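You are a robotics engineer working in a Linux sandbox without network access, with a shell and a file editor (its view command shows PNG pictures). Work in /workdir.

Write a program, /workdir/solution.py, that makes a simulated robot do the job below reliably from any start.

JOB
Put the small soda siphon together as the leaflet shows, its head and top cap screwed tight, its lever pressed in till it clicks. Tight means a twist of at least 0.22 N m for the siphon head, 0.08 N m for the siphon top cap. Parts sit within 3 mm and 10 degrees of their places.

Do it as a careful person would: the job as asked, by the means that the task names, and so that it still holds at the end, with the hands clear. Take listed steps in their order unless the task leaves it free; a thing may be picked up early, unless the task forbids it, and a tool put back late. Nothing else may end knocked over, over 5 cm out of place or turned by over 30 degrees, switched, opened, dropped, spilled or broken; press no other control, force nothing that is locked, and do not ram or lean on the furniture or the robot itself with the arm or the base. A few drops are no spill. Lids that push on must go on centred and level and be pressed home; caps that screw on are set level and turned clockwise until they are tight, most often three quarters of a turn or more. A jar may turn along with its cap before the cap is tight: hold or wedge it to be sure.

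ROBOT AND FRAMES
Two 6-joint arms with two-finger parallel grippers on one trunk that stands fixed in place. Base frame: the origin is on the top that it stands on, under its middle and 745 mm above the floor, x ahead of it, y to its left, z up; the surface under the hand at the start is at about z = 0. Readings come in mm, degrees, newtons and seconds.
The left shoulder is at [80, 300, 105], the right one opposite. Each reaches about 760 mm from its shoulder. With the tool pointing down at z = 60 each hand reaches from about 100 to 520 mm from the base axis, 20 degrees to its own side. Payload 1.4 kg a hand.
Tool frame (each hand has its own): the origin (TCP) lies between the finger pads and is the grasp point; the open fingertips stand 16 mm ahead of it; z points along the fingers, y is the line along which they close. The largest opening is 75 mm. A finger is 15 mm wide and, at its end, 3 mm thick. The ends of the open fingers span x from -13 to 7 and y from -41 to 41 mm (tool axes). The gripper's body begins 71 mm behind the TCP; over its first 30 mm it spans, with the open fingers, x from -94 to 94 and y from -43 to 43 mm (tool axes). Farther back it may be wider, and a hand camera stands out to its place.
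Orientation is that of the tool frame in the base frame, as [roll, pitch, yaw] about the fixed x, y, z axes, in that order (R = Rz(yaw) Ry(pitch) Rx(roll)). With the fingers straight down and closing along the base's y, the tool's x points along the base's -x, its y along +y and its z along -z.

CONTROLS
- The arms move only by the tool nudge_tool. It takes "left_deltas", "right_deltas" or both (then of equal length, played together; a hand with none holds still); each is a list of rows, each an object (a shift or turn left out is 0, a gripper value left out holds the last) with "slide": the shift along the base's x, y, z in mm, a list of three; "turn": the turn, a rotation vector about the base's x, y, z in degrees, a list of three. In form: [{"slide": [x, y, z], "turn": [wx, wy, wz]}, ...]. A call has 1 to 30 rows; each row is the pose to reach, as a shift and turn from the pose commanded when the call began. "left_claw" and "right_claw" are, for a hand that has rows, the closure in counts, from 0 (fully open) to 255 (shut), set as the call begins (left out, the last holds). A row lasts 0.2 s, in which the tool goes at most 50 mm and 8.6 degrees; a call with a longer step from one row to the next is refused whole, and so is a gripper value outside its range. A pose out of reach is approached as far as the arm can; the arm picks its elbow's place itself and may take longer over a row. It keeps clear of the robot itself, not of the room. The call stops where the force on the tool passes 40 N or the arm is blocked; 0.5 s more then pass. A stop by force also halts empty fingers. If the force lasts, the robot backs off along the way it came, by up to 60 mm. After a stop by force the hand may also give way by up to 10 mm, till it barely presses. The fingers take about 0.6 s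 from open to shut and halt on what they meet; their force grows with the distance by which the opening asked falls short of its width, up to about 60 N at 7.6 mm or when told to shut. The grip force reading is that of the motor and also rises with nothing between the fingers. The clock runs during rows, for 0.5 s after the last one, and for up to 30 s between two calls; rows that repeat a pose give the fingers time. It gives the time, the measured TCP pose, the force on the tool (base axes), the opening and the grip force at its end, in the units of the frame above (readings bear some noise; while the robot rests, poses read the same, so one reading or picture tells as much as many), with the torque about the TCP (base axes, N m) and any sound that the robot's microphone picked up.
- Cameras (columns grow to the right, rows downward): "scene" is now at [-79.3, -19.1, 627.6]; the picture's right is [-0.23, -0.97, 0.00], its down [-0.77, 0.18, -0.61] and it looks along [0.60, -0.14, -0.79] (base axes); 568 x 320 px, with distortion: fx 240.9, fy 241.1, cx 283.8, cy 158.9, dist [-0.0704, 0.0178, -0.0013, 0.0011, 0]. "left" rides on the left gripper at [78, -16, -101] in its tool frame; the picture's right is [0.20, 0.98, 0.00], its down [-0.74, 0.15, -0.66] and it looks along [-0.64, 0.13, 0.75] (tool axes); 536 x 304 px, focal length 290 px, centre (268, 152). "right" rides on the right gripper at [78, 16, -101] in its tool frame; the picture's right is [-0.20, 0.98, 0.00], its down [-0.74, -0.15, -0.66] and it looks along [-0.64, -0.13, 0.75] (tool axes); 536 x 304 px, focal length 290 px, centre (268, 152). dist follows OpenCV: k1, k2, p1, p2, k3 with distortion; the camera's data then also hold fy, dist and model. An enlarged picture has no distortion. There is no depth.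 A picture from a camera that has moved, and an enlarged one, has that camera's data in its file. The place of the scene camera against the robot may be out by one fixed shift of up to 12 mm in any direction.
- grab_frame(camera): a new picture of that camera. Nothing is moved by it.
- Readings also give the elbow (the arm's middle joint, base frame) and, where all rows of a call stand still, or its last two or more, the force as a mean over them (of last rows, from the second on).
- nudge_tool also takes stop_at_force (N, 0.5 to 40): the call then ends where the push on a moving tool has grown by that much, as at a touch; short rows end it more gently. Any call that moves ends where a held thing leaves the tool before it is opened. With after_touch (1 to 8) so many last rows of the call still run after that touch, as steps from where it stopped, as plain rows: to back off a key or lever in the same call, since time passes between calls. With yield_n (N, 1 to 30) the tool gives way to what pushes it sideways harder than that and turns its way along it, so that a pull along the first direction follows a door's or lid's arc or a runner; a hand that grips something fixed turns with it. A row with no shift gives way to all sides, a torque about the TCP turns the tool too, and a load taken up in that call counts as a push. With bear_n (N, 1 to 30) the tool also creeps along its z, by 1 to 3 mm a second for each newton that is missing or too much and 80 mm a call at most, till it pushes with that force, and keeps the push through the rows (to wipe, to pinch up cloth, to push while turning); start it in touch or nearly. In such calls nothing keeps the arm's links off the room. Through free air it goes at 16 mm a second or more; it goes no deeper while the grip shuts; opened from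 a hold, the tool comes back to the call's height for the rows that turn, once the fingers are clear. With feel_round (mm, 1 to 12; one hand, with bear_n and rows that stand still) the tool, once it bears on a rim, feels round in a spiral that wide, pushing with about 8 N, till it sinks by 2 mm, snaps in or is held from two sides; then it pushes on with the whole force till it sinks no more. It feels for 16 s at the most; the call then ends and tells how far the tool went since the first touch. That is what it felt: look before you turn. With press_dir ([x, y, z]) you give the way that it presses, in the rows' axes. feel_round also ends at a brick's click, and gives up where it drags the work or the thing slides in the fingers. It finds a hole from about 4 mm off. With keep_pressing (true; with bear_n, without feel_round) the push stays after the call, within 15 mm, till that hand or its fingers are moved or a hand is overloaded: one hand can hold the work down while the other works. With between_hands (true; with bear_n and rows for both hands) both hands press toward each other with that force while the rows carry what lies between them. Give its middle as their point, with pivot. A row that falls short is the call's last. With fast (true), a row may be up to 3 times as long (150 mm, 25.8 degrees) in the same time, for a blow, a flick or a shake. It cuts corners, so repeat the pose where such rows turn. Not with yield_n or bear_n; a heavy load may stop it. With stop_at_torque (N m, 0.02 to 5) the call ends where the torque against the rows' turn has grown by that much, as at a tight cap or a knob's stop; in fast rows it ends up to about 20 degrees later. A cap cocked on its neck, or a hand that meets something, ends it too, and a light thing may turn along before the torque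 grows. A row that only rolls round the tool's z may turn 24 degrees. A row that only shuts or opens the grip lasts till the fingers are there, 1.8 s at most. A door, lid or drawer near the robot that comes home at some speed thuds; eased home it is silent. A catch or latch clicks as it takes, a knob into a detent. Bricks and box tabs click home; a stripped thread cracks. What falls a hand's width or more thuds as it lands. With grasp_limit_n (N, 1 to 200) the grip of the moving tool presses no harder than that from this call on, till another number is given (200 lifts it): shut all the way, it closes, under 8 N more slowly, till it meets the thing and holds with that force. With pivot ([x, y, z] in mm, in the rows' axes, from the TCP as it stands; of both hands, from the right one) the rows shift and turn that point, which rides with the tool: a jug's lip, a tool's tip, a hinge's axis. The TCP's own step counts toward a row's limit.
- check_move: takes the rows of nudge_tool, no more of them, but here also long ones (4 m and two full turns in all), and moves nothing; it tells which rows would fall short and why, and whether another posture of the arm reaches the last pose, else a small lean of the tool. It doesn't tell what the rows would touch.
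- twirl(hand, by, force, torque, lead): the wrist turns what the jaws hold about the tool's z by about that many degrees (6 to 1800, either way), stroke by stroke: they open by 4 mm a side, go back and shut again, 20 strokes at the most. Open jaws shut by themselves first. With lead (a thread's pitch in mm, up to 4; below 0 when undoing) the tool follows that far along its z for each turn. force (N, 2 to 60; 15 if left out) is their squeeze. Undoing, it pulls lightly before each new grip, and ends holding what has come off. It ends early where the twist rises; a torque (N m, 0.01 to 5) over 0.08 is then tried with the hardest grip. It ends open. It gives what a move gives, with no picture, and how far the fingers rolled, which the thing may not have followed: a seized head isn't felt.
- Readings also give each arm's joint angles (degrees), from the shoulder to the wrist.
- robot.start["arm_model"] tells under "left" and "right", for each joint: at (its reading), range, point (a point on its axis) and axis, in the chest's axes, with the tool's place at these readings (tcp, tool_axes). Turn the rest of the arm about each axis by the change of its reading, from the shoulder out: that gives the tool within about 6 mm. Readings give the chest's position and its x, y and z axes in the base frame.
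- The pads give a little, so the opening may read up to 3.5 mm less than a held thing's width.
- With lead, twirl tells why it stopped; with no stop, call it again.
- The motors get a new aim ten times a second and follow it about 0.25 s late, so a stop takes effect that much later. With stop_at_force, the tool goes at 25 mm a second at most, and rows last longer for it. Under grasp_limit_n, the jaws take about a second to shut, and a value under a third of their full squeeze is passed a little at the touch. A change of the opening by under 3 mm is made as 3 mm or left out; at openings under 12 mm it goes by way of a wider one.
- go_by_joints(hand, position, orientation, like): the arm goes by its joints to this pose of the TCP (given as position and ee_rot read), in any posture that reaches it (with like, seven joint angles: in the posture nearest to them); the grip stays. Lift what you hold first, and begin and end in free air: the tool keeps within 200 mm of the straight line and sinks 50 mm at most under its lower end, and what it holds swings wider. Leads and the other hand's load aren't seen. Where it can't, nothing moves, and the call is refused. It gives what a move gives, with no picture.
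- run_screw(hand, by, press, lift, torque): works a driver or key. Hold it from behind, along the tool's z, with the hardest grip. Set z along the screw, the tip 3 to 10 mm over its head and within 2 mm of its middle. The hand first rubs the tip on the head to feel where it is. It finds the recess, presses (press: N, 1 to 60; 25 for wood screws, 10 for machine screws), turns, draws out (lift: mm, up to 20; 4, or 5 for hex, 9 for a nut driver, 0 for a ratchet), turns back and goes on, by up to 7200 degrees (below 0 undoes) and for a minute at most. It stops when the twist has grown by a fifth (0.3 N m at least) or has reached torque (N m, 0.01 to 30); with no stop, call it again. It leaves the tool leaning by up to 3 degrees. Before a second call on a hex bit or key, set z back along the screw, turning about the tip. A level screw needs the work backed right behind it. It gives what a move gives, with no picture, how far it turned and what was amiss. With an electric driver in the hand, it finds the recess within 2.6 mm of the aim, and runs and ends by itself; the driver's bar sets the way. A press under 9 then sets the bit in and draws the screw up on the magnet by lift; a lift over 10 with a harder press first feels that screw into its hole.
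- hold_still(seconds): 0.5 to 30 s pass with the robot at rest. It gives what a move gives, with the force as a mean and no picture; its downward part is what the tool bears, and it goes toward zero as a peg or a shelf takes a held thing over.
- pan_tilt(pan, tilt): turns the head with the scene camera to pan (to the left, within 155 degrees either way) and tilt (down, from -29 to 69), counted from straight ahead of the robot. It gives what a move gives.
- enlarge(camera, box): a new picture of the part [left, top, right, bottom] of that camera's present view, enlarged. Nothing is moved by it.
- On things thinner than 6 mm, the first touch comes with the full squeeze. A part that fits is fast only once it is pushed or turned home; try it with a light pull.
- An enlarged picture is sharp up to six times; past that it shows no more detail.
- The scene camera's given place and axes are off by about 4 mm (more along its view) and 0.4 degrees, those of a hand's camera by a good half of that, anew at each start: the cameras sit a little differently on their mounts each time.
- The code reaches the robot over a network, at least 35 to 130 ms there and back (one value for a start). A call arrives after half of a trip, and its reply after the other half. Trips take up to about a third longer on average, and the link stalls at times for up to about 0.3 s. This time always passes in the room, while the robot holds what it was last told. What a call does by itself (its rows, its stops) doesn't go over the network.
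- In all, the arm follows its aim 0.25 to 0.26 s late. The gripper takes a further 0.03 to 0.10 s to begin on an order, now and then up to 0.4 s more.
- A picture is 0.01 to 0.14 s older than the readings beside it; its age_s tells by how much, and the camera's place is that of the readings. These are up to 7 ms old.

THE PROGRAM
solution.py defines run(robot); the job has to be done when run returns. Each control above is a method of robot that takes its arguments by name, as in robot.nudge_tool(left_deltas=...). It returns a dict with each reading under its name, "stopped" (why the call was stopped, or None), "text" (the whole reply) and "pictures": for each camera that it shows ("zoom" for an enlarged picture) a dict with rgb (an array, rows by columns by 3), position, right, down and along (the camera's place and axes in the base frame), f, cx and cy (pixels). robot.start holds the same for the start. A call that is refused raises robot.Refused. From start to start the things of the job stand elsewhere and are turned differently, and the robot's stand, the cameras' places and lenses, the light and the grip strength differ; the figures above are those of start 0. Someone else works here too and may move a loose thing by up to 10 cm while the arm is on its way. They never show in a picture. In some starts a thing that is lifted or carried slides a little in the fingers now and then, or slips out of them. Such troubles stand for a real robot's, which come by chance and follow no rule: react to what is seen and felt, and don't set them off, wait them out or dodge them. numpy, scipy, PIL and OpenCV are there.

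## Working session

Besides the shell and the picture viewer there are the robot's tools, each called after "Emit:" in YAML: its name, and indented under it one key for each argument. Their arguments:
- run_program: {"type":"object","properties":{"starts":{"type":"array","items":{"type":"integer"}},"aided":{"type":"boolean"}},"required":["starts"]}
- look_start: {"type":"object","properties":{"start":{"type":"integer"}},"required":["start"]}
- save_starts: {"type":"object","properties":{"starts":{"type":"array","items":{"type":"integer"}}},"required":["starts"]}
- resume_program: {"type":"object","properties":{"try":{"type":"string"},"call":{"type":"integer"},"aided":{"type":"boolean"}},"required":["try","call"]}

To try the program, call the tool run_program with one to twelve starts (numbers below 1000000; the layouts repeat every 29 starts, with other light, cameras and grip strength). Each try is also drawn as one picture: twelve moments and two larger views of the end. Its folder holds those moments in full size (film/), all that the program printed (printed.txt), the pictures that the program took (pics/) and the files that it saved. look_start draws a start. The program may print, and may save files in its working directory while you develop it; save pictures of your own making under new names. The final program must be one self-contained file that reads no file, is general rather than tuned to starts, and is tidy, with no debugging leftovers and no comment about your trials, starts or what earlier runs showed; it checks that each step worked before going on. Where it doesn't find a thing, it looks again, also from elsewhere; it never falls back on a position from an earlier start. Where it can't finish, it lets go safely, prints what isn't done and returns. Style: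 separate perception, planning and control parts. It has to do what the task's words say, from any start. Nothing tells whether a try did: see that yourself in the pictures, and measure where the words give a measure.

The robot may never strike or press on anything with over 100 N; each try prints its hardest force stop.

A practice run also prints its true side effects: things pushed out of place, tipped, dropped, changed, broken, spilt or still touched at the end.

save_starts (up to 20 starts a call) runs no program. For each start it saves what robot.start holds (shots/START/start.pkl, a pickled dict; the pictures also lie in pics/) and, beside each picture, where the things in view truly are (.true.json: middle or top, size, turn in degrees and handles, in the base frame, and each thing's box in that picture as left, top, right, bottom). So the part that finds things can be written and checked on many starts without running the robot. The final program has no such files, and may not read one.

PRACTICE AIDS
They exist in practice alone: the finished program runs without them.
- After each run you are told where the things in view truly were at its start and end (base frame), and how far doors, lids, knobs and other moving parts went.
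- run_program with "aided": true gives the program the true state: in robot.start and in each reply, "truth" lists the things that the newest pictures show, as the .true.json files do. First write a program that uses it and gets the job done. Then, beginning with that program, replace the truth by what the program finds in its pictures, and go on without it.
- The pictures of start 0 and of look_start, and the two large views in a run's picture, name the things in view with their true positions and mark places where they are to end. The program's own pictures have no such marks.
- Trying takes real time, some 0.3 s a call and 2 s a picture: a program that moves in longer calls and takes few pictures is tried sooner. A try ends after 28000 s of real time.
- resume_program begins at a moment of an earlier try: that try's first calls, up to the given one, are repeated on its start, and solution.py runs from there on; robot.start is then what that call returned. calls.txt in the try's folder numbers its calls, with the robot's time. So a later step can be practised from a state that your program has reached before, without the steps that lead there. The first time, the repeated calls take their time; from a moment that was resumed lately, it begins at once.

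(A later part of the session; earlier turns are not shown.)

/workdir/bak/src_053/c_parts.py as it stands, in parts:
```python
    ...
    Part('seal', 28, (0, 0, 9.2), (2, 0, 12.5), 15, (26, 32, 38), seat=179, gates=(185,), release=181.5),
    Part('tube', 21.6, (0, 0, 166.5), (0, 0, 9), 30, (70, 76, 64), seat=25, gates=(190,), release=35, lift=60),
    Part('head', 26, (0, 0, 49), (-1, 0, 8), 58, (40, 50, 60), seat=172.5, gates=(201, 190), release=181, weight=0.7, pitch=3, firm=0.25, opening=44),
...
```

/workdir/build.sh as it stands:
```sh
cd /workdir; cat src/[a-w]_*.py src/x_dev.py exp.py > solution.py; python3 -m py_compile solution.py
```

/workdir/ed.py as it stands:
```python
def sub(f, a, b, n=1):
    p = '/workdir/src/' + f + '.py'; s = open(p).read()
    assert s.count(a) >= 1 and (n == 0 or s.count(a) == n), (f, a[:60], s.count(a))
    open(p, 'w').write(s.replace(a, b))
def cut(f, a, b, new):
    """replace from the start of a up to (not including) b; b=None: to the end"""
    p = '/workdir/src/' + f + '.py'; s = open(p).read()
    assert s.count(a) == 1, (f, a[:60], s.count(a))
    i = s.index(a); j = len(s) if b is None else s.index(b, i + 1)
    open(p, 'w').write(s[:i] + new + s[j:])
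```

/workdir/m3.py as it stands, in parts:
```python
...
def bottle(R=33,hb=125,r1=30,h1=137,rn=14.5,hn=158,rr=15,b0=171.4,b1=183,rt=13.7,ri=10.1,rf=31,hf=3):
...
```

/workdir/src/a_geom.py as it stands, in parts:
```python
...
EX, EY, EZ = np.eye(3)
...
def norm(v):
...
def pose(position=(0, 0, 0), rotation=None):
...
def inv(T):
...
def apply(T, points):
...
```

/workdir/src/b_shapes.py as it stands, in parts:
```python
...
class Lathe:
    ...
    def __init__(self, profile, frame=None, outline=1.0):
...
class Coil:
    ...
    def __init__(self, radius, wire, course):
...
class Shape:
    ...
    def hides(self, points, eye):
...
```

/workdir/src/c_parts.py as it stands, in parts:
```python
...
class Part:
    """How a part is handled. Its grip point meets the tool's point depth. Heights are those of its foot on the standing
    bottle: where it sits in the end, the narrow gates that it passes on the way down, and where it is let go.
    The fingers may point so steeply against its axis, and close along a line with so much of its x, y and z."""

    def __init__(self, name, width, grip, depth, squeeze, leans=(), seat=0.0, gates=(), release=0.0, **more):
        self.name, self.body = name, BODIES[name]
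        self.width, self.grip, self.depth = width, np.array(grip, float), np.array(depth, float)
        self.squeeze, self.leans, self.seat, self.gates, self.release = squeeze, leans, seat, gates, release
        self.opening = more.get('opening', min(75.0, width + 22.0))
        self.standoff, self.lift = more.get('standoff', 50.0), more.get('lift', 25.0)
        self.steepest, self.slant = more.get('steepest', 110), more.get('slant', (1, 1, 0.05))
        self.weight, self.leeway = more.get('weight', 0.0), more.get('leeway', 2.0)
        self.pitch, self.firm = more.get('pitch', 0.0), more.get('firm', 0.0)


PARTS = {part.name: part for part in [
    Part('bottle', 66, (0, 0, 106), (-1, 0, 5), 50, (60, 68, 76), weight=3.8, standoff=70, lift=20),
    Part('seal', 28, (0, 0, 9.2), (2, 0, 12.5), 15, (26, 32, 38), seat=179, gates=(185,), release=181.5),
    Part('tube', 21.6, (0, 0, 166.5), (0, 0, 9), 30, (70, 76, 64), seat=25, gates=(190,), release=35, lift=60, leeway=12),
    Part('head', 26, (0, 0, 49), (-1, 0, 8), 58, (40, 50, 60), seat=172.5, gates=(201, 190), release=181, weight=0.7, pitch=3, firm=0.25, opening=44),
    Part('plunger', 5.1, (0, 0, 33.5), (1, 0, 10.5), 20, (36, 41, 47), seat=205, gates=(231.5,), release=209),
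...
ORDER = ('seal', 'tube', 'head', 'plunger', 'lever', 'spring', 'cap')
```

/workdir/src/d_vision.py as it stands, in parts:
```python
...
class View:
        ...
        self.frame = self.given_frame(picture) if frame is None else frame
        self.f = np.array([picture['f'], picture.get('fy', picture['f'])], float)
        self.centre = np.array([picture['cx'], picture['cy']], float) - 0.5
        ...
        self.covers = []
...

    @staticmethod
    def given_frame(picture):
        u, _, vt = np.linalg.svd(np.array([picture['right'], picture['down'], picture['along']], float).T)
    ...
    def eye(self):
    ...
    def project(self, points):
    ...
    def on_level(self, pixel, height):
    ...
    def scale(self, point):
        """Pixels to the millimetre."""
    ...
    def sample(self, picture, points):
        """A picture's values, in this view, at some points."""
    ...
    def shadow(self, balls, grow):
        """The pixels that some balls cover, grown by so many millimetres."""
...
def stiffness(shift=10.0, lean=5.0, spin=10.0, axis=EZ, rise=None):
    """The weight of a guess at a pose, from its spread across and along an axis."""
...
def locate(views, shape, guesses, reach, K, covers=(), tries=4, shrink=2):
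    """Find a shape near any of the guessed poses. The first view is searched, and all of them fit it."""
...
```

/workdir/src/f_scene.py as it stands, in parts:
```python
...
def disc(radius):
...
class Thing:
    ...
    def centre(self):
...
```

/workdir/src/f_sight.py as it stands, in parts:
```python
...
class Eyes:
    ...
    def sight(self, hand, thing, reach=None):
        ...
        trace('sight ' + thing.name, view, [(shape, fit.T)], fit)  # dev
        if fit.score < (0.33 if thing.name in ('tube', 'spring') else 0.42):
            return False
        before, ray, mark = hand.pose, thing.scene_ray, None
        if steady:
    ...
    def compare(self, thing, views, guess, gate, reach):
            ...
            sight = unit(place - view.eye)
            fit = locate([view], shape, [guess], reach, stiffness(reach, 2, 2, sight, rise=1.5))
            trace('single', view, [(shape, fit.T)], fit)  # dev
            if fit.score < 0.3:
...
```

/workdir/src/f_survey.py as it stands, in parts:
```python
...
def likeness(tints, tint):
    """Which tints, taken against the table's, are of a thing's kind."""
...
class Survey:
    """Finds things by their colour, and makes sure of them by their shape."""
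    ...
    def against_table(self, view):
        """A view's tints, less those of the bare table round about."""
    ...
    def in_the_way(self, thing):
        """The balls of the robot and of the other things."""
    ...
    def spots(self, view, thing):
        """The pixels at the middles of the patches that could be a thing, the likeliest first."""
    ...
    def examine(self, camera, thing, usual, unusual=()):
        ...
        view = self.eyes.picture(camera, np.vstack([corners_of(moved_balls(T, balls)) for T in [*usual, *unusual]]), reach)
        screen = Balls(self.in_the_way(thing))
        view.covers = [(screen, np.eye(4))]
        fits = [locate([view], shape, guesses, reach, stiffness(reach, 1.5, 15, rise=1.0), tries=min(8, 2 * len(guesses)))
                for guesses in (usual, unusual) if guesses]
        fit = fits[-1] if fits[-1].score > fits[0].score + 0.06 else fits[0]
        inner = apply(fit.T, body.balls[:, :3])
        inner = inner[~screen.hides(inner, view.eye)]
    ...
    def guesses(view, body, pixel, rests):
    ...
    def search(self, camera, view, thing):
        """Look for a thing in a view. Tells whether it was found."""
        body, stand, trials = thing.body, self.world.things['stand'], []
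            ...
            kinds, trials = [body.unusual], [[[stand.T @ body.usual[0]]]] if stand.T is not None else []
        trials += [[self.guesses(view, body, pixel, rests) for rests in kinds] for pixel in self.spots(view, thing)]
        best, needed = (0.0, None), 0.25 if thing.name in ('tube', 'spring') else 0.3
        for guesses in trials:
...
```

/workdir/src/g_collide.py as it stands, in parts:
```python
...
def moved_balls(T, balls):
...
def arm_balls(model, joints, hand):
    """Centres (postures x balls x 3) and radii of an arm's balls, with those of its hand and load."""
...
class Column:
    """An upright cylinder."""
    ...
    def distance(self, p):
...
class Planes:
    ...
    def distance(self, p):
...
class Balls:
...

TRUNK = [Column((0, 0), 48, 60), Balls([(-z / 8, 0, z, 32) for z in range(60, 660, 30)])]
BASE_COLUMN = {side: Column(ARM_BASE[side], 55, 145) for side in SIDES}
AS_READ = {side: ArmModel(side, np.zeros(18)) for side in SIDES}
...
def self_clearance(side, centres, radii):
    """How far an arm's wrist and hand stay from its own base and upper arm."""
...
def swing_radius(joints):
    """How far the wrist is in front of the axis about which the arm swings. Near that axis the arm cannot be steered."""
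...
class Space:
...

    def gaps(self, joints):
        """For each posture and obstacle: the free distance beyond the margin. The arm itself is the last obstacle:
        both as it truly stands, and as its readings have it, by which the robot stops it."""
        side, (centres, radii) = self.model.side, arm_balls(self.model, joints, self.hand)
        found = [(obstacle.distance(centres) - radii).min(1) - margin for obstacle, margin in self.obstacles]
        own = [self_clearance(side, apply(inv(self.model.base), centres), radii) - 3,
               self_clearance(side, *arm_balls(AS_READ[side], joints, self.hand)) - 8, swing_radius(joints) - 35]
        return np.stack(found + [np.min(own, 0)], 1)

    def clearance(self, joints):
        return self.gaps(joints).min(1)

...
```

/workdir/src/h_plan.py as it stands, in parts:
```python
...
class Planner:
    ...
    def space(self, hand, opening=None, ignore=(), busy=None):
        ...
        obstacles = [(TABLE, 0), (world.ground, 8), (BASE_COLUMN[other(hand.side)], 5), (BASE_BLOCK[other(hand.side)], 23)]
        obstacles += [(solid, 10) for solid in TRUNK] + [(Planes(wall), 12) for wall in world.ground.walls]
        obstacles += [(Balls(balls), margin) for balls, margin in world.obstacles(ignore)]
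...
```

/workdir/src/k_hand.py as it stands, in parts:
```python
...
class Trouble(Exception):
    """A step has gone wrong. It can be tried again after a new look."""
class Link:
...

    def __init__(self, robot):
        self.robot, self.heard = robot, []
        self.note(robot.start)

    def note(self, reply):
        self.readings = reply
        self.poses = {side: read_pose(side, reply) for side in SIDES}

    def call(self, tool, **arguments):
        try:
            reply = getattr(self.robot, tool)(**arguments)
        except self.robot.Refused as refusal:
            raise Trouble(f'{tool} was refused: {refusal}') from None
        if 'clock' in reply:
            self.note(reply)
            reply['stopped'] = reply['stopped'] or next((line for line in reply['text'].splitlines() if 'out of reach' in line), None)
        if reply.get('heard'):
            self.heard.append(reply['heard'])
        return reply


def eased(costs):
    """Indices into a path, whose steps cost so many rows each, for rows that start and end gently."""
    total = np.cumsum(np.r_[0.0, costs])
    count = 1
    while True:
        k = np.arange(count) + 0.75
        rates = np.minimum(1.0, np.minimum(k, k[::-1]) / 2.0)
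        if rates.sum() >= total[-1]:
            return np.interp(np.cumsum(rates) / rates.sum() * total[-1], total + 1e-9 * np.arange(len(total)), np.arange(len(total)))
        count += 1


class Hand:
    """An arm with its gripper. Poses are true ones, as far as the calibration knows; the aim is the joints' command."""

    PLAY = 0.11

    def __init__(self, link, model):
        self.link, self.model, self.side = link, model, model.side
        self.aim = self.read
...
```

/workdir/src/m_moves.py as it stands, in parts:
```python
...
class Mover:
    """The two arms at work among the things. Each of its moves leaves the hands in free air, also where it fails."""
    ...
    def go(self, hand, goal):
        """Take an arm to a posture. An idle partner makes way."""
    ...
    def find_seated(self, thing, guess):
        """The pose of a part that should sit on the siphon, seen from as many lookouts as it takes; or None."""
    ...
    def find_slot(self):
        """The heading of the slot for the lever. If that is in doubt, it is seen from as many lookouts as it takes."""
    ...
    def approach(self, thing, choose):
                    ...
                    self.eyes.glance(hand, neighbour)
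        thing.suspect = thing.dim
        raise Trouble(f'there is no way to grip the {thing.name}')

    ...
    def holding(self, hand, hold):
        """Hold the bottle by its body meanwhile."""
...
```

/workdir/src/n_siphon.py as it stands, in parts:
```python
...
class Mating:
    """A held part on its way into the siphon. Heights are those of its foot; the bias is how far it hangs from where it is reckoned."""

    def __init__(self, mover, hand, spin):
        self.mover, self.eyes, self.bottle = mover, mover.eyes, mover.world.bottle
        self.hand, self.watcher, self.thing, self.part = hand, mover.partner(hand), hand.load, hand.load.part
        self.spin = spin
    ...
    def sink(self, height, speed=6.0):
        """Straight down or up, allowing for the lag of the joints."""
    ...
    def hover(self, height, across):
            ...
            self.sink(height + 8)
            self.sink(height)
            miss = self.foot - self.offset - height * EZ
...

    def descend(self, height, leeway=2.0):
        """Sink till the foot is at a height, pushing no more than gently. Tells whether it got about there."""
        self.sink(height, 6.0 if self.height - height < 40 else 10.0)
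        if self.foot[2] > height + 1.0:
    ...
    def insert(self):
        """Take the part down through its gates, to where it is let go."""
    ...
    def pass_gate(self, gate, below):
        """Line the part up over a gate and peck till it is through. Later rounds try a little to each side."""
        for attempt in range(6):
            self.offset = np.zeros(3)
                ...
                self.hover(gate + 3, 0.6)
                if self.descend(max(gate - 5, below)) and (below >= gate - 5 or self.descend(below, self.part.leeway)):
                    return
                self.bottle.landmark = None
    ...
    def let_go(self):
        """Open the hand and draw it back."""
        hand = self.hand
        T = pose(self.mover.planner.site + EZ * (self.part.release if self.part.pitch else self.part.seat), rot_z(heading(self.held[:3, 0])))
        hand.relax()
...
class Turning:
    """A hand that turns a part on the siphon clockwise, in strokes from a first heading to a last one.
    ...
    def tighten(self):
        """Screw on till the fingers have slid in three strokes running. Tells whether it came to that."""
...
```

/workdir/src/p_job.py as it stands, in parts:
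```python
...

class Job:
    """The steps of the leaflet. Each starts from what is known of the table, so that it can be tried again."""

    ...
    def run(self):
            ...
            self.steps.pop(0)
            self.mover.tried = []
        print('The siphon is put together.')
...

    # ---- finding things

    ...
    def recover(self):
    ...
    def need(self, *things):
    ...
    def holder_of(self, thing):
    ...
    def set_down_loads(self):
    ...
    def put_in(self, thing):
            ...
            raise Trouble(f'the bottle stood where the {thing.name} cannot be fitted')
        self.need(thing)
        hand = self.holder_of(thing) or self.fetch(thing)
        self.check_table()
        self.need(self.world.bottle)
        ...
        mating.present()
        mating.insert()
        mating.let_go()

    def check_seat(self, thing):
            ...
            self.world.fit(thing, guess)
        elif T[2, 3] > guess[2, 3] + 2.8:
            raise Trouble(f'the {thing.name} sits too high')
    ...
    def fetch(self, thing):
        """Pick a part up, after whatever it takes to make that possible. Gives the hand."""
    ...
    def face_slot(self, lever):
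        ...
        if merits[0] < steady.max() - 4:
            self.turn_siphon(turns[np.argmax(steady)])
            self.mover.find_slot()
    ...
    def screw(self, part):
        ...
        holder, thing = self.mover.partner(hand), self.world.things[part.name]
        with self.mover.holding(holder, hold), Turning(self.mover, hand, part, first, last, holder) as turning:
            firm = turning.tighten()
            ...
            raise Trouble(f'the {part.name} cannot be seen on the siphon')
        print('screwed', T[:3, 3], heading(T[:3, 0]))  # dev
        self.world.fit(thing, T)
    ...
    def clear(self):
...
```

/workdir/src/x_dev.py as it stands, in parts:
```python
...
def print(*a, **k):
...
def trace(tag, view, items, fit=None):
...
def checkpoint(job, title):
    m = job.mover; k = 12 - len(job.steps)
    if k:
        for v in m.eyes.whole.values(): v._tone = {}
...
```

```bash
cd /workdir; cp -r src bak/src_072; : > exp.py; cat > e1.py <<'EOF'
from ed import *
# --- trunk as the readings have it
sub('g_collide', "TRUNK = [Column((0, 0), 48, 60),", "TRUNK = [Column((0, 0), 48, 64),")
cut('g_collide', "    def gaps(self, joints):", "    def clearance(self", '''    def gaps(self, joints):
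        """For each posture and obstacle: the free distance beyond the margin. The robot itself is the last obstacle:
        both as the arm truly stands, and as its readings have it, by which the robot stops it."""
        side, (centres, radii) = self.model.side, arm_balls(self.model, joints, self.hand)
        as_read = arm_balls(AS_READ[side], joints, self.hand)[0]
        found = [(obstacle.distance(centres) - radii).min(1) - margin for obstacle, margin in self.obstacles]
        own = [self_clearance(side, apply(inv(self.model.base), centres), radii) - 3, self_clearance(side, as_read, radii) - 8]
        own += [(solid.distance(as_read) - radii).min(1) - 12 for solid in TRUNK] + [swing_radius(joints) - 35]
        return np.stack(found + [np.min(own, 0)], 1)

''')
sub('h_plan', "obstacles += [(solid, 10) for solid in TRUNK]", "obstacles += [(solid, 7) for solid in TRUNK]")
# --- survey
cut('f_survey', "        inner = apply(fit.T, body.balls[:, :3])", "    @staticmethod\n    def guesses", '''        merit = fit.score * min(1.0, fit.count / 20) * self.plausibility(view, thing, fit.T)
        trace(f'examine {thing.name} m{merit:.2f}', view, [(shape, fit.T)], fit)  # dev
        return merit, fit.T

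    def plausibility(self, view, thing, T):
        """How far a fit can be believed: it has the thing's colour, a small thing has table round it, and it has not misled before."""
        body, tints, others = thing.body, self.against_table(view), self.in_the_way(thing)
        balls = moved_balls(T, body.balls)
        inner = balls[~Balls(others).hides(balls[:, :3], view.eye), :3]
        patches = cv2.dilate(likeness(tints, body.tint).astype(np.float32), disc(math.ceil(view.scale(T[:3, 3]))))
        coloured = view.sample(patches, inner).mean() if len(inner) else 0.0
        ring = view.shadow(balls, 12.0) & ~view.shadow(balls, 4.0) & ~view.shadow(others, 3.0)
        bare = np.mean(np.linalg.norm(tints[ring], axis=1) < 0.11) if ring.any() and body.radius < 30 else 1.0
        misled = any(norm(apply(T, body.centre) - decoy) < 30 for decoy in thing.decoys)
        print(f'  # examine coloured {coloured:.2f} bare {bare:.2f}')  # dev
        return min(1.0, 0.3 + coloured) * min(1.0, 0.4 + 1.5 * bare) * (0.6 if misled else 1.0)

''')
sub('f_survey', """        screen = Balls(self.in_the_way(thing))
        view.covers = [(screen, np.eye(4))]
""", """        view.covers = [(Balls(self.in_the_way(thing)), np.eye(4))]
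""")
sub('f_survey', '''        """Look for a thing in a view. Tells whether it was found."""''',
 '''        """Look for a thing in a view: if it has been found dimly, then only near there. Tells whether it was found."""''')
sub('f_survey', """        trials += [[self.guesses(view, body, pixel, rests) for rests in kinds] for pixel in self.spots(view, thing)]
""", """        pixels = self.spots(view, thing)
        if thing.T is not None:
            pixels = [pixel for pixel in pixels if norm(view.on_level(pixel, thing.centre[2]) - thing.centre) < 45 + body.radius]
            pixels.append(view.project(thing.centre))
        trials += [[self.guesses(view, body, pixel, rests) for rests in kinds] for pixel in pixels]
""")
sub('f_sight', "if fit.score < (0.33 if thing.name in ('tube', 'spring') else 0.42):\n            return False\n        before",
 "if fit.score < (0.33 if thing.name in ('tube', 'spring') and not thing.dim else 0.42):\n            return False\n        before")
sub('m_moves', "        thing.suspect = thing.dim\n", "        thing.suspect = thing.dim = True\n")
# --- compare
sub('f_sight', """            fit = locate([view], shape, [guess], reach, stiffness(reach, 2, 2, sight, rise=1.5))
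            trace('single'""", """            near, far = (locate([view], shape, [guess], span, stiffness(span, 2, 2, sight, rise=1.5)) for span in (reach, 12.0))
            fit = far if far.score > near.score + 0.12 else near
            if fit is far: print('   FAR', thing.name, round(near.score, 2), round(far.score, 2), far.position - near.position)  # dev
            trace('single'""")
# --- staged descent
sub('n_siphon', """                if self.descend(max(gate - 5, below)) and (below >= gate - 5 or self.descend(below, self.part.leeway)):
""", """                if all(self.descend(max(gate - depth, below), leeway) for depth, leeway in self.STAGES if self.height > below):
""")
sub('n_siphon', '''it hangs from where it is reckoned."""

''', '''it hangs from where it is reckoned."""

    STAGES = [(5, 2), (15, 4), (30, 7), (55, 10), (85, 12), (120, 12), (160, 12)]  # depths below a gate, each with its leeway

''')
sub('n_siphon', "def descend(self, height, leeway=2.0):", "def descend(self, height, leeway):")
sub('n_siphon', "self.sink(height, 6.0 if self.height - height < 40 else 10.0)", "self.sink(height)")
sub('c_parts', ", lift=60, leeway=12),", ", lift=60),")
sub('c_parts', "        self.weight, self.leeway = more.get('weight', 0.0), more.get('leeway', 2.0)\n        self.pitch, self.firm = more.get('pitch', 0.0), more.get('firm', 0.0)",
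  "        self.weight, self.pitch, self.firm = (more.get(key, 0.0) for key in ('weight', 'pitch', 'firm'))")
EOF
python3 e1.py; grep -h "^descend" runs/07[01]*/out.txt | sed 's/\[//;s/\]//' | awk '{k=$2; d=$6-$2; n[k]++; if(d>2)b[k]++; if(d>4)c[k]++} END{for(k in n) print k, n[k], b[k], c[k]}' | sort -n
```

```text
35 22 6 1
181 25 4 
181.5 22  
185 55 7 2
194 21  
196 21  
209 21  
222 21  
226.5 63 21 18
227 20  
228.5 20  
235.5 42  
238 62  
```

```bash
cd /workdir; cat > e1.py <<'EOF'
from ed import *
sub('n_siphon', """                if all(self.descend(max(gate - depth, below), leeway) for depth, leeway in self.STAGES if self.height > below):
""", """                if all(self.descend(gate - depth, np.clip(depth / 5, 2, 12)) for depth in stages):
""")
sub('n_siphon', '''    STAGES = [(5, 2), (15, 4), (30, 7), (55, 10), (85, 12), (120, 12), (160, 12)]  # depths below a gate, each with its leeway

''', '')
sub('n_siphon', '''        """Line the part up over a gate and peck till it is through. Later rounds try a little to each side."""
''', '''        """Line the part up over a gate and peck till it goes through, stage by stage. Later rounds try a little to each side."""
        stages = [depth for depth in (5, 15, 30, 55, 85, 120) if depth < gate - below - 1] + [gate - below]
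''')
cut('p_job', "    def __init__(self, robot):", "    # ---- finding things", '''    def __init__(self, robot):
        self.mover = Mover(robot)
        self.link, self.world, self.hands = self.mover.link, self.mover.world, self.mover.hands
        self.eyes, self.planner, self.survey = self.mover.eyes, self.mover.planner, Survey(self.mover.eyes)
        self.steps = [Step('look at the table', self.prepare), Step('stand the bottle between the arms', self.site_bottle)]
        for name in ORDER:
            self.steps.append(self.fitting(name))
            if PARTS[name].pitch:
                self.steps.append(Step(f'screw the {name} tight', functools.partial(self.screw, PARTS[name])))
        self.steps.append(Step('take the hands clear', self.clear))

    def fitting(self, name):
        return Step(f'put the {name} in place', functools.partial(self.fit, self.world.things[name]))

    def run(self):
        troubles, tried, upset = collections.Counter(), collections.defaultdict(list), False
        while self.steps and troubles[self.steps[0].title] < self.TRIES:
            title, work = self.steps[0]
            self.mover.tried = tried[title]
            if not upset: checkpoint(self, title)  # dev
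            try:
                if upset:
                    self.recover()
                work()
                self.steps.pop(0)
                upset = False
            except Trouble as trouble:
                print(f'Trouble: {trouble}')
                troubles[title] += 1
                upset = True
        if self.steps:
            with contextlib.suppress(Trouble):
                self.clear()
        print('Not done: ' + '; '.join(step.title for step in self.steps) if self.steps else 'The siphon is put together.')

    @contextlib.contextmanager
    def risking(self, names):
        """If the work at the siphon goes wrong meanwhile, go back to make sure of some parts that sit loose there."""
        try:
            yield
        except Trouble:
            self.steps[:0] = map(self.fitting, names)
            raise

''')
sub('p_job', '''class Job:
''', '''Step = collections.namedtuple('Step', 'title work')


class Job:
''')
sub('p_job', "self.mover.tried = []", "self.mover.tried.clear()", 2)
sub('p_job', """        self.need(thing)
        hand = self.holder_of(thing) or self.fetch(thing)
""", """        if not self.holder_of(thing):
            self.set_down_loads()
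        self.need(thing)
        hand = self.holder_of(thing) or self.fetch(thing)
""")
sub('p_job', """        mating.insert()
        mating.let_go()
""", """        with self.risking([name for name in list(self.world.fitted)[-1:] if not PARTS[name].pitch]):
            mating.insert()
        mating.let_go()
""")
sub('p_job', """        elif T[2, 3] > guess[2, 3] + 2.8:""", """        elif T[2, 3] > thing.part.berth + 2.8:""")
sub('n_siphon', "EZ * (self.part.release if self.part.pitch else self.part.seat)", "EZ * self.part.berth")
sub('c_parts', "        self.weight, self.pitch, self.firm = (more.get(key, 0.0) for key in ('weight', 'pitch', 'firm'))",
 "        self.weight, self.pitch, self.firm = (more.get(key, 0.0) for key in ('weight', 'pitch', 'firm'))\n        self.berth = release if self.pitch else seat")
sub('c_parts', """bottle: where it sits in the end, the narrow gates that it passes on the way down, and where it is let go.
    The fingers""", """bottle: its seat in the end, the narrow gates that it passes on the way down, where it is released, and its berth after that.
    The fingers""")
cut('p_job', "        with self.mover.holding(holder, hold), Turning(", "        print('screwed'", '''        with self.risking([part.name]):
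            with self.mover.holding(holder, hold), Turning(self.mover, hand, part, first, last, holder) as turning:
                firm = turning.tighten()
            if part.name == 'head':
                self.mover.find_slot()
            T = self.mover.find_seated(thing, self.world.bottle.T @ self.world.fitted[part.name])
            if T is None:
                raise Trouble(f'the {part.name} cannot be seen on the siphon')
''')
sub('x_dev', "    m = job.mover; k = 12 - len(job.steps)\n    if k:", "    m = job.mover; k = 12 - len(job.steps)\n    if k and not os.path.exists(f'ck_{k}.pkl'):")
EOF
python3 e1.py; grep -n "tried" src/*.py
```

```text
src/h_plan.py:20:def wariness(tried, hand, T):
src/h_plan.py:21:    """How much less a tool pose is worth because a hand has been tried near it before."""
src/h_plan.py:22:    return 7 * sum(hand is earlier and np.all(np.less(gap(T, there), (40, 25))) for earlier, there in tried)
src/k_hand.py:8:    """A step has gone wrong. It can be tried again after a new look."""
src/m_moves.py:17:        self.tried, self.held_at = [], None
src/m_moves.py:115:        hand, earlier = self.look_down_on(thing, [option.hand for option in choose()[:1]]), list(self.tried)
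src/m_moves.py:127:            self.tried.append((hand, standoff(options[0])))
src/p_job.py:11:    """The steps of the leaflet. Each starts from what is known of the table, so that it can be tried again."""
src/p_job.py:30:        troubles, tried, upset = collections.Counter(), collections.defaultdict(list), False
src/p_job.py:33:            self.mover.tried = tried[title]
src/p_job.py:193:        matings = best_first(option._replace(merit=option.merit - wariness(self.mover.tried, hand, option.plan[1])) for option in matings)
src/p_job.py:196:            self.mover.tried.clear()
src/p_job.py:199:        self.mover.tried.append((hand, tool))
src/p_job.py:226:            self.mover.tried.clear()
src/p_job.py:234:        doubt, picks = 3 * len(self.mover.tried), self.planner.picks(thing)
```

```bash
cd /workdir; cat > exp_back.py <<'EOF'
FAKE = {'seal', 'plunger', 'spring'}; ONCE = {'tube', 'head', 'lever', 'cap'}; ONCE_T = {'head', 'cap'}
_fit = Job.fit
def _faked(self, thing):
    if thing.name in FAKE:
        FAKE.remove(thing.name); self.world.fit(thing, pose(self.planner.site + EZ * thing.part.seat)); return
    _fit(self, thing)
Job.fit = _faked
_pg = Mating.pass_gate
def _failing(self, gate, below):
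    if self.part.name in ONCE:
        ONCE.remove(self.part.name); raise Trouble('test ' + self.part.name)
    _pg(self, gate, below)
Mating.pass_gate = _failing
_wb = Turning.wind_back; _k = collections.Counter()
def _wind(self):
    _k[self.part.name] += 1
    if _k[self.part.name] == 3 and self.holder: raise Trouble('test turning')
    _wb(self)
Turning.wind_back = _wind
EOF
cp exp_back.py exp.py; sh build.sh
```

```text
(no output)
```

Emit:
run_program:
  starts: [38,43,5]
  aided: true

```text
start 38: the program ran to its end; ended at 465 s after 405 calls; force stops 0; side effects: none; picture: runs/073_start38/film.png
truly, at the start (base frame, mm): small siphon bottle middle [394.0, -171.0, 93.0], turned 25.0 degrees; neck seal middle [308.0, 256.0, 6.0], turned -13.0 degrees; dip tube middle [400.0, 276.0, 100.0], turned -121.0 degrees; valve plunger middle [209.0, 181.0, 19.0], turned 4.0 degrees; siphon head middle [357.0, 441.0, 13.0], turned -47.0 degrees; siphon lever middle [299.0, -68.0, 7.0], turned 11.0 degrees; siphon top cap middle [402.0, 71.0, 14.0], turned 75.0 degrees; tube stand middle [400.0, 276.0, 25.0], turned -121.0 degrees; siphon leaflet middle [611.0, 387.0, 133.0], turned -85.0 degrees; bicarbonate box middle [655.0, -470.0, 85.0], turned -100.0 degrees
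truly, at the end (base frame, mm): small siphon bottle middle [306.0, 20.0, 93.0], turned 57.0 degrees; neck seal middle [308.0, 256.0, 6.0], turned -13.0 degrees; dip tube middle [308.0, 24.0, 108.0], turned -172.0 degrees; valve plunger middle [209.0, 181.0, 19.0], turned 4.0 degrees; siphon head middle [435.0, -146.0, 13.0], turned -155.0 degrees; siphon lever middle [299.0, -68.0, 7.0], turned 11.0 degrees; siphon top cap middle [402.0, 71.0, 14.0], turned 75.0 degrees
Trouble: the tube cannot be seen over the siphon
Trouble: the tube cannot be seen over the siphon
Trouble: test tube
  STOPPED 195 stopped in row 1 (left hand): the held thing left the tool; the commanded pose is now the measur
Trouble: the right hand was stopped: stopped in row 1 (left hand): the held thing left the tool; the commanded
Trouble: the bottle is not where it was
Trouble: the bottle is not where it was
Trouble: the bottle is not where it was
Trouble: the head cannot be seen over the siphon
Trouble: the tube has fallen off the siphon
Trouble: there is no way to grip the tube
Trouble: there is no way to grip the tube
Trouble: there is no way to grip the tube
Trouble: there is no way to grip the tube
Not done: put the tube in place; put the head in place; screw the head tight; put the plunger in place; put th

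start 43: the program ran to its end; ended at 1322 s after 1013 calls; force stops 0; side effects: none; picture: runs/073_start43/film.png
truly, at the start (base frame, mm): small siphon bottle middle [417.0, 292.0, 93.0], turned -160.0 degrees; neck seal middle [333.0, 125.0, 6.0], turned -100.0 degrees; dip tube middle [493.0, 188.0, 100.0], turned -133.0 degrees; valve plunger middle [181.0, 175.0, 19.0], turned 179.0 degrees; siphon head middle [214.0, 116.0, 13.0], turned -120.0 degrees; siphon lever middle [238.0, -293.0, 7.0], turned -36.0 degrees; siphon top cap middle [267.0, 14.0, 14.0], turned 83.0 degrees; tube stand middle [492.0, 188.0, 25.0], turned -133.0 degrees; bicarbonate box middle [131.0, -513.0, 85.0], turned -145.0 degrees; siphon leaflet middle [717.0, 110.0, 133.0], turned -134.0 degrees
truly, at the end (base frame, mm): small siphon bottle middle [385.0, -20.0, 93.0], turned 45.0 degrees; neck seal middle [333.0, 125.0, 6.0], turned -100.0 degrees; valve spring middle [386.0, -19.0, 231.0], turned -45.0 degrees; siphon head middle [370.0, -32.0, 202.0], turned 40.0 degrees; siphon lever middle [405.0, -3.0, 225.0], turned 40.0 degrees; siphon top cap middle [385.0, -20.0, 238.0], turned 86.0 degrees
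Trouble: test tube
Trouble: the tube cannot be seen over the siphon
Trouble: the head cannot be seen over the siphon
Trouble: the bottle is not where it was
Trouble: test head
Trouble: test turning
Trouble: test lever
Trouble: the plunger has fallen off the siphon
Trouble: test cap
Trouble: the spring has fallen off the siphon
Trouble: test turning
The siphon is put together.

start 5: the program ran to its end; ended at 1221 s after 908 calls; force stops 0; side effects: none; picture: runs/073_start5/film.png
truly, at the start (base frame, mm): small siphon bottle middle [169.0, 5.0, 93.0], turned -61.0 degrees; neck seal middle [322.0, 168.0, 6.0], turned 125.0 degrees; dip tube middle [414.0, 214.0, 100.0], turned -134.0 degrees; siphon head middle [530.0, 236.0, 13.0], turned 139.0 degrees; siphon lever middle [258.0, 31.0, 7.0], turned 170.0 degrees; siphon top cap middle [156.0, -136.0, 14.0], turned -74.0 degrees; tube stand middle [414.0, 214.0, 25.0], turned -134.0 degrees; bicarbonate box middle [166.0, -477.0, 85.0], turned -145.0 degrees; siphon leaflet middle [740.0, 160.0, 133.0], turned -130.0 degrees
truly, at the end (base frame, mm): small siphon bottle middle [361.0, -64.0, 93.0], turned 117.0 degrees; neck seal middle [322.0, 168.0, 6.0], turned 125.0 degrees; valve plunger middle [360.0, -63.0, 224.0], turned 111.0 degrees; siphon head middle [374.0, -50.0, 202.0], turned -135.0 degrees; siphon lever middle [342.0, -82.0, 225.0], turned -135.0 degrees; siphon top cap middle [361.0, -64.0, 238.0], turned -34.0 degrees
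Trouble: test tube
Trouble: test head
Trouble: the head cannot be seen over the siphon
Trouble: the head cannot be seen over the siphon
Trouble: test turning
Trouble: test lever
Trouble: the plunger has fallen off the siphon
Trouble: test cap
Trouble: test turning
The siphon is put together.
```

```bash
cd /workdir; for r in 38 43 5; do echo == $r; grep "seated\|Trouble\|FAR\|STEP" runs/073_start$r/out.txt | cut -c1-150; done; cat runs/0[5-7][0-2]*/out.txt | grep "# [0-9]* seated" | awk '{k=$4" "int($5*10)/10; n[k]++} END{for(k in n) print k, n[k]}' | sort | tr '\n' ';'
```

```text
== 38
===== STEP 0 look at the table: call 0 clock 0.0 real 0 cpu 0
===== STEP 1 stand the bottle between the arms: call 29 clock 37.8 real 19 cpu 5
===== STEP 2 put the seal in place: call 53 clock 86.0 real 54 cpu 24
===== STEP 3 put the tube in place: call 54 clock 87.0 real 54 cpu 24
   FAR tube 0.49 0.95 [-3.    7.9  -1.75]
Trouble: the tube cannot be seen over the siphon
seated seal None
===== STEP 3 put the tube in place: call 102 clock 133.7 real 84 cpu 29
Trouble: the tube cannot be seen over the siphon
  # 51 seated seal 0.46 n134 [308.59  36.35 174.28] axis [0.21 0.4 ]
seated seal (array([ 0.  , -0.05, -4.72]), array([0.21, 0.4 ]))
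===== STEP 3 put the tube in place: call 127 clock 163.1 real 102 cpu 32
   FAR tube 0.48 0.76 [ 0.34 -0.09  4.94]
Trouble: test tube
  # 60 seated seal 0.41 n116 [296.55  22.93 174.22] axis [-0.19  0.86]
seated seal (array([ 0.17, -0.03, -4.78]), array([-0.19,  0.86]))
===== STEP 3 put the tube in place: call 143 clock 181.7 real 114 cpu 34
   FAR tube 0.49 0.95 [-2.46 -8.16 -1.95]
  # 77 seated tube 0.63 n36 [297.58   6.67  20.11] axis [0.7  0.19]
seated tube (array([-0.99, -0.69, -4.89]), array([0.7 , 0.19]))
===== STEP 4 put the head in place: call 178 clock 224.5 real 136 cpu 38
Trouble: the right hand was stopped: stopped in row 1 (left hand): the held thing left the tool; the commanded pose is now the measured one
Trouble: the bottle is not where it was
Trouble: the bottle is not where it was
Trouble: the bottle is not where it was
Trouble: the head cannot be seen over the siphon
  # 132 seated tube 0.20 n37 [303.99  22.75  19.9 ] axis [0.2  0.14]
  # 134 seated tube 0.16 n38 [304.07  22.97  20.1 ] axis [0.18 0.07]
  # 136 seated tube 0.24 n36 [304.82  23.11  18.25] axis [-0.13  0.01]
seated tube None
Trouble: the tube has fallen off the siphon
Trouble: there is no way to grip the tube
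Trouble: there is no way to grip the tube
Trouble: there is no way to grip the tube
Trouble: there is no way to grip the tube
== 43
===== STEP 0 look at the table: call 0 clock 0.0 real 0 cpu 0
===== STEP 1 stand the bottle between the arms: call 31 clock 37.8 real 19 cpu 6
===== STEP 2 put the seal in place: call 61 clock 77.0 real 40 cpu 12
===== STEP 3 put the tube in place: call 62 clock 78.1 real 40 cpu 12
Trouble: test tube
  # 36 seated seal 0.42 n109 [377.49 -18.75 174.3 ] axis [-0.23  0.02]
seated seal (array([ 0.11,  0.02, -4.7 ]), array([-0.23,  0.02]))
===== STEP 3 put the tube in place: call 94 clock 111.2 real 58 cpu 15
Trouble: the tube cannot be seen over the siphon
  # 48 seated seal 0.55 n110 [378.4  -19.79 173.98] axis [0.15 0.19]
seated seal (array([-0.28,  0.18, -5.02]), array([0.15, 0.19]))
===== STEP 3 put the tube in place: call 117 clock 130.1 real 70 cpu 18
  # 60 seated tube 0.73 n30 [378.89 -19.2   20.21] axis [-0.45 -0.03]
seated tube (array([ 0.92, -0.05, -4.79]), array([-0.45, -0.03]))
===== STEP 4 put the head in place: call 148 clock 164.6 real 89 cpu 20
   FAR head 0.4 0.77 [-0.06  1.06  1.5 ]
   FAR head 0.23 0.51 [ 1.34 17.86  1.25]
   FAR head 0.26 0.55 [ 7.18 21.35  7.04]
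Trouble: the head cannot be seen over the siphon
  # 79 seated tube 0.60 n36 [377.39  -2.37  19.61] axis [-0.53  0.19]
seated tube (array([ 1.24, -0.55, -5.39]), array([-0.53,  0.19]))
===== STEP 4 put the head in place: call 184 clock 212.1 real 123 cpu 31
Trouble: the bottle is not where it was
   FAR head 0.25 0.81 [0.01 0.11 4.98]
Trouble: test head
  # 95 seated tube 0.68 n98 [375.97 -14.11  22.04] axis [0.04 0.4 ]
seated tube (array([-0.63, -1.18, -2.96]), array([0.04, 0.4 ]))
===== STEP 4 put the head in place: call 217 clock 247.2 real 152 cpu 39
   FAR head 0.29 0.91 [-0.01  0.01  5.04]
   FAR head 0.29 0.59 [-0.04  0.04 -1.56]
  # 118 seated head 0.65 n250 [375.95 -13.47 181.02] axis [-0.18  0.97]
seated head (array([-0.91, -0.29,  0.02]), array([-0.18,  0.97]))
===== STEP 5 screw the head tight: call 264 clock 301.1 real 187 cpu 49
Trouble: test turning
  # 122 seated head 0.51 n249 [374.38 -12.92 179.26] axis [ 0.23 -0.39]
seated head (array([-0.06, -0.17, -0.1 ]), array([ 0.23, -0.39]))
===== STEP 5 screw the head tight: call 302 clock 355.4 real 221 cpu 51
  # 129 seated head 0.61 n300 [383.73 -28.51 172.49] axis [0.45 1.  ]
===== STEP 6 put the plunger in place: call 429 clock 554.5 real 388 cpu 55
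===== STEP 7 put the lever in place: call 430 clock 555.6 real 388 cpu 55
Trouble: test lever
seated plunger None
Trouble: the plunger has fallen off the siphon
  # 170 seated plunger 0.65 n34 [382.83 -19.62 205.48] axis [-0.3  -0.15]
seated plunger (array([-0.16, -0.11,  0.48]), array([-0.3 , -0.15]))
===== STEP 7 put the lever in place: call 568 clock 715.0 real 479 cpu 71
  # 194 seated lever 0.58 n113 [384.55 -18.6  218.65] axis [-0.   -0.51]
seated lever (array([0.14, 0.27, 0.65]), array([-0.  , -0.51]))
===== STEP 8 put the spring in place: call 635 clock 800.8 real 536 cpu 86
===== STEP 9 put the cap in place: call 636 clock 801.9 real 536 cpu 86
Trouble: test cap
  # 208 seated spring 0.33 n64 [382.53 -18.75 219.11] axis [-0.32 -0.02]
  # 210 seated spring 0.31 n91 [382.99 -19.51 217.59] axis [ 0.07 -0.36]
seated spring None
Trouble: the spring has fallen off the siphon
  # 233 seated spring 0.58 n119 [382.45 -19.55 222.87] axis [-0.59 -0.89]
seated spring (array([-0.35, -0.1 , -0.13]), array([-0.59, -0.89]))
===== STEP 9 put the cap in place: call 745 clock 919.7 real 606 cpu 103
  # 263 seated cap 0.65 n205 [382.7  -19.94 228.92] axis [ 0.14 -0.46]
seated cap (array([-0.02,  0.24,  0.42]), array([ 0.14, -0.46]))
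===== STEP 10 screw the cap tight: call 845 clock 1047.1 real 678 cpu 114
Trouble: test turning
  # 267 seated cap 0.83 n116 [381.52 -19.75 227.39] axis [-0.08  0.04]
seated cap (array([ 0.02, -0.29, -0.78]), array([-0.08,  0.04]))
===== STEP 10 screw the cap tight: call 882 clock 1101.2 real 726 cpu 115
  # 271 seated cap 0.84 n125 [380.89 -19.37 224.27] axis [-0.02 -0.08]
===== STEP 11 take the hands clear: call 1011 clock 1314.1 real 884 cpu 117
== 5
===== STEP 0 look at the table: call 0 clock 0.0 real 0 cpu 0
===== STEP 1 stand the bottle between the arms: call 50 clock 50.1 real 31 cpu 9
===== STEP 2 put the seal in place: call 72 clock 82.5 real 48 cpu 14
===== STEP 3 put the tube in place: call 73 clock 83.5 real 48 cpu 14
Trouble: test tube
  # 37 seated seal 0.63 n112 [375.84 -59.94 174.49] axis [-0.85 -0.53]
seated seal (array([ 0.27,  0.03, -4.51]), array([-0.85, -0.53]))
===== STEP 3 put the tube in place: call 104 clock 116.1 real 66 cpu 18
   FAR tube 0.48 0.83 [-0.7  -8.06  0.51]
  # 49 seated tube 0.58 n30 [373.29 -66.72  20.08] axis [ 0.16 -0.22]
seated tube (array([-0.06,  0.75, -4.92]), array([ 0.16, -0.22]))
===== STEP 4 put the head in place: call 154 clock 176.5 real 98 cpu 20
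   FAR head 0.27 0.62 [ 3.1  -6.75  4.96]
Trouble: test head
  # 62 seated tube 0.37 n40 [371.52 -65.94  19.97] axis [0.29 0.09]
  # 64 seated tube 0.62 n38 [371.44 -65.8   19.89] axis [0.23 0.07]
seated tube (array([-0.65, -0.2 , -5.11]), array([0.23, 0.07]))
===== STEP 4 put the head in place: call 189 clock 221.7 real 125 cpu 28
   FAR head 0.42 0.75 [0.15 0.5  4.4 ]
   FAR head 0.38 0.6 [1.48 0.19 5.66]
Trouble: the head cannot be seen over the siphon
  # 77 seated tube 0.75 n36 [372.29 -63.11  19.99] axis [-0.18 -0.45]
seated tube (array([ 0.71,  1.24, -5.01]), array([-0.18, -0.45]))
===== STEP 4 put the head in place: call 211 clock 246.8 real 147 cpu 35
   FAR head 0.23 0.49 [-0.1  -7.67  1.47]
Trouble: the head cannot be seen over the siphon
  # 90 seated tube 0.38 n42 [371.93 -64.45  20.09] axis [ 0.   -0.07]
  # 92 seated tube 0.66 n40 [371.6  -63.98  20.17] axis [ 0.06 -0.21]
seated tube (array([-0.14,  0.58, -4.83]), array([ 0.06, -0.21]))
===== STEP 4 put the head in place: call 236 clock 280.6 real 172 cpu 41
   FAR head 0.31 0.62 [-0.96 -3.53  0.4 ]
   FAR head 0.35 0.83 [  2.59 -11.59   1.41]
   FAR head 0.36 0.63 [-1.97  2.62 -4.08]
   FAR head 0.32 0.69 [-0.03  0.07 -4.26]
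  # 117 seated head 0.66 n204 [371.78 -64.32 181.49] axis [-0.28  0.49]
seated head (array([-0.16, -0.03,  0.49]), array([-0.28,  0.49]))
===== STEP 5 screw the head tight: call 284 clock 343.2 real 212 cpu 52
Trouble: test turning
  # 122 seated head 0.78 n220 [371.75 -55.29 180.17] axis [-0.83  0.07]
seated head (array([0.4 , 0.14, 0.01]), array([-0.83,  0.07]))
===== STEP 5 screw the head tight: call 327 clock 398.2 real 251 cpu 53
  # 129 seated head 0.73 n282 [364.09 -63.6  174.05] axis [-0.46  0.1 ]
===== STEP 6 put the plunger in place: call 458 clock 612.2 real 442 cpu 58
===== STEP 7 put the lever in place: call 459 clock 613.3 real 442 cpu 58
Trouble: test lever
  # 149 seated plunger 0.03 n34 [358.57 -61.96 204.88] axis [0.04 0.05]
  # 151 seated plunger 0.30 n16 [358.57 -62.   191.78] axis [-0.12 -0.15]
  # 153 seated plunger 0.07 n21 [358.65 -61.97 204.82] axis [0.45 0.04]
  # 155 seated plunger 0.11 n20 [358.65 -61.95 204.83] axis [0.4  0.15]
seated plunger None
Trouble: the plunger has fallen off the siphon
  # 178 seated plunger 0.64 n34 [359.57 -61.95 205.34] axis [-0.42 -0.33]
seated plunger (array([-0.16, -0.1 ,  0.34]), array([-0.42, -0.33]))
===== STEP 7 put the lever in place: call 596 clock 779.3 real 543 cpu 77
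  # 202 seated lever 0.58 n98 [359.36 -61.76 218.66] axis [ 1.15 -0.37]
seated lever (array([0.11, 0.28, 0.66]), array([ 1.15, -0.37]))
===== STEP 8 put the spring in place: call 658 clock 859.0 real 595 cpu 91
===== STEP 9 put the cap in place: call 659 clock 860.1 real 595 cpu 91
Trouble: test cap
  # 216 seated spring 0.40 n88 [361.49 -60.8  218.07] axis [-0.79  1.  ]
seated spring (array([ 1.  ,  0.95, -4.93]), array([-0.79,  1.  ]))
===== STEP 9 put the cap in place: call 695 clock 900.7 real 619 cpu 97
  # 233 seated cap 0.64 n180 [360.48 -61.94 229.13] axis [-0.27  0.43]
seated cap (array([ 0.05, -0.03,  0.63]), array([-0.27,  0.43]))
===== STEP 10 screw the cap tight: call 736 clock 945.2 real 649 cpu 103
Trouble: test turning
  # 237 seated cap 0.87 n156 [357.29 -60.92 228.49] axis [-0.36 -0.04]
seated cap (array([-0.15, -0.03,  0.11]), array([-0.36, -0.04]))
===== STEP 10 screw the cap tight: call 776 clock 1003.6 real 691 cpu 104
  # 241 seated cap 0.85 n158 [356.8  -63.02 224.8 ] axis [-0.46  0.14]
===== STEP 11 take the hands clear: call 906 clock 1213.6 real 858 cpu 106
cap 0.4 1;cap 0.5 5;cap 0.6 33;cap 0.7 22;cap 0.8 7;head 0.3 1;head 0.4 12;head 0.5 14;head 0.6 31;head 0.7 16;head 0.8 7;lever 0.4 1;lever 0.5 21;lever 0.6 7;lever 0.7 5;lever 0.8 2;plunger 0.5 10;plunger 0.6 15;plunger 0.7 12;plunger 0.8 1;seal 0.6 2;seal 0.7 21;seal 0.8 19;spring 0.4 1;spring 0.5 17;spring 0.6 16;spring 0.7 1;tube 0.3 3;tube 0.4 10;tube 0.5 19;tube 0.6 9;tube 0.7 3;tube 0.9 1;
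```

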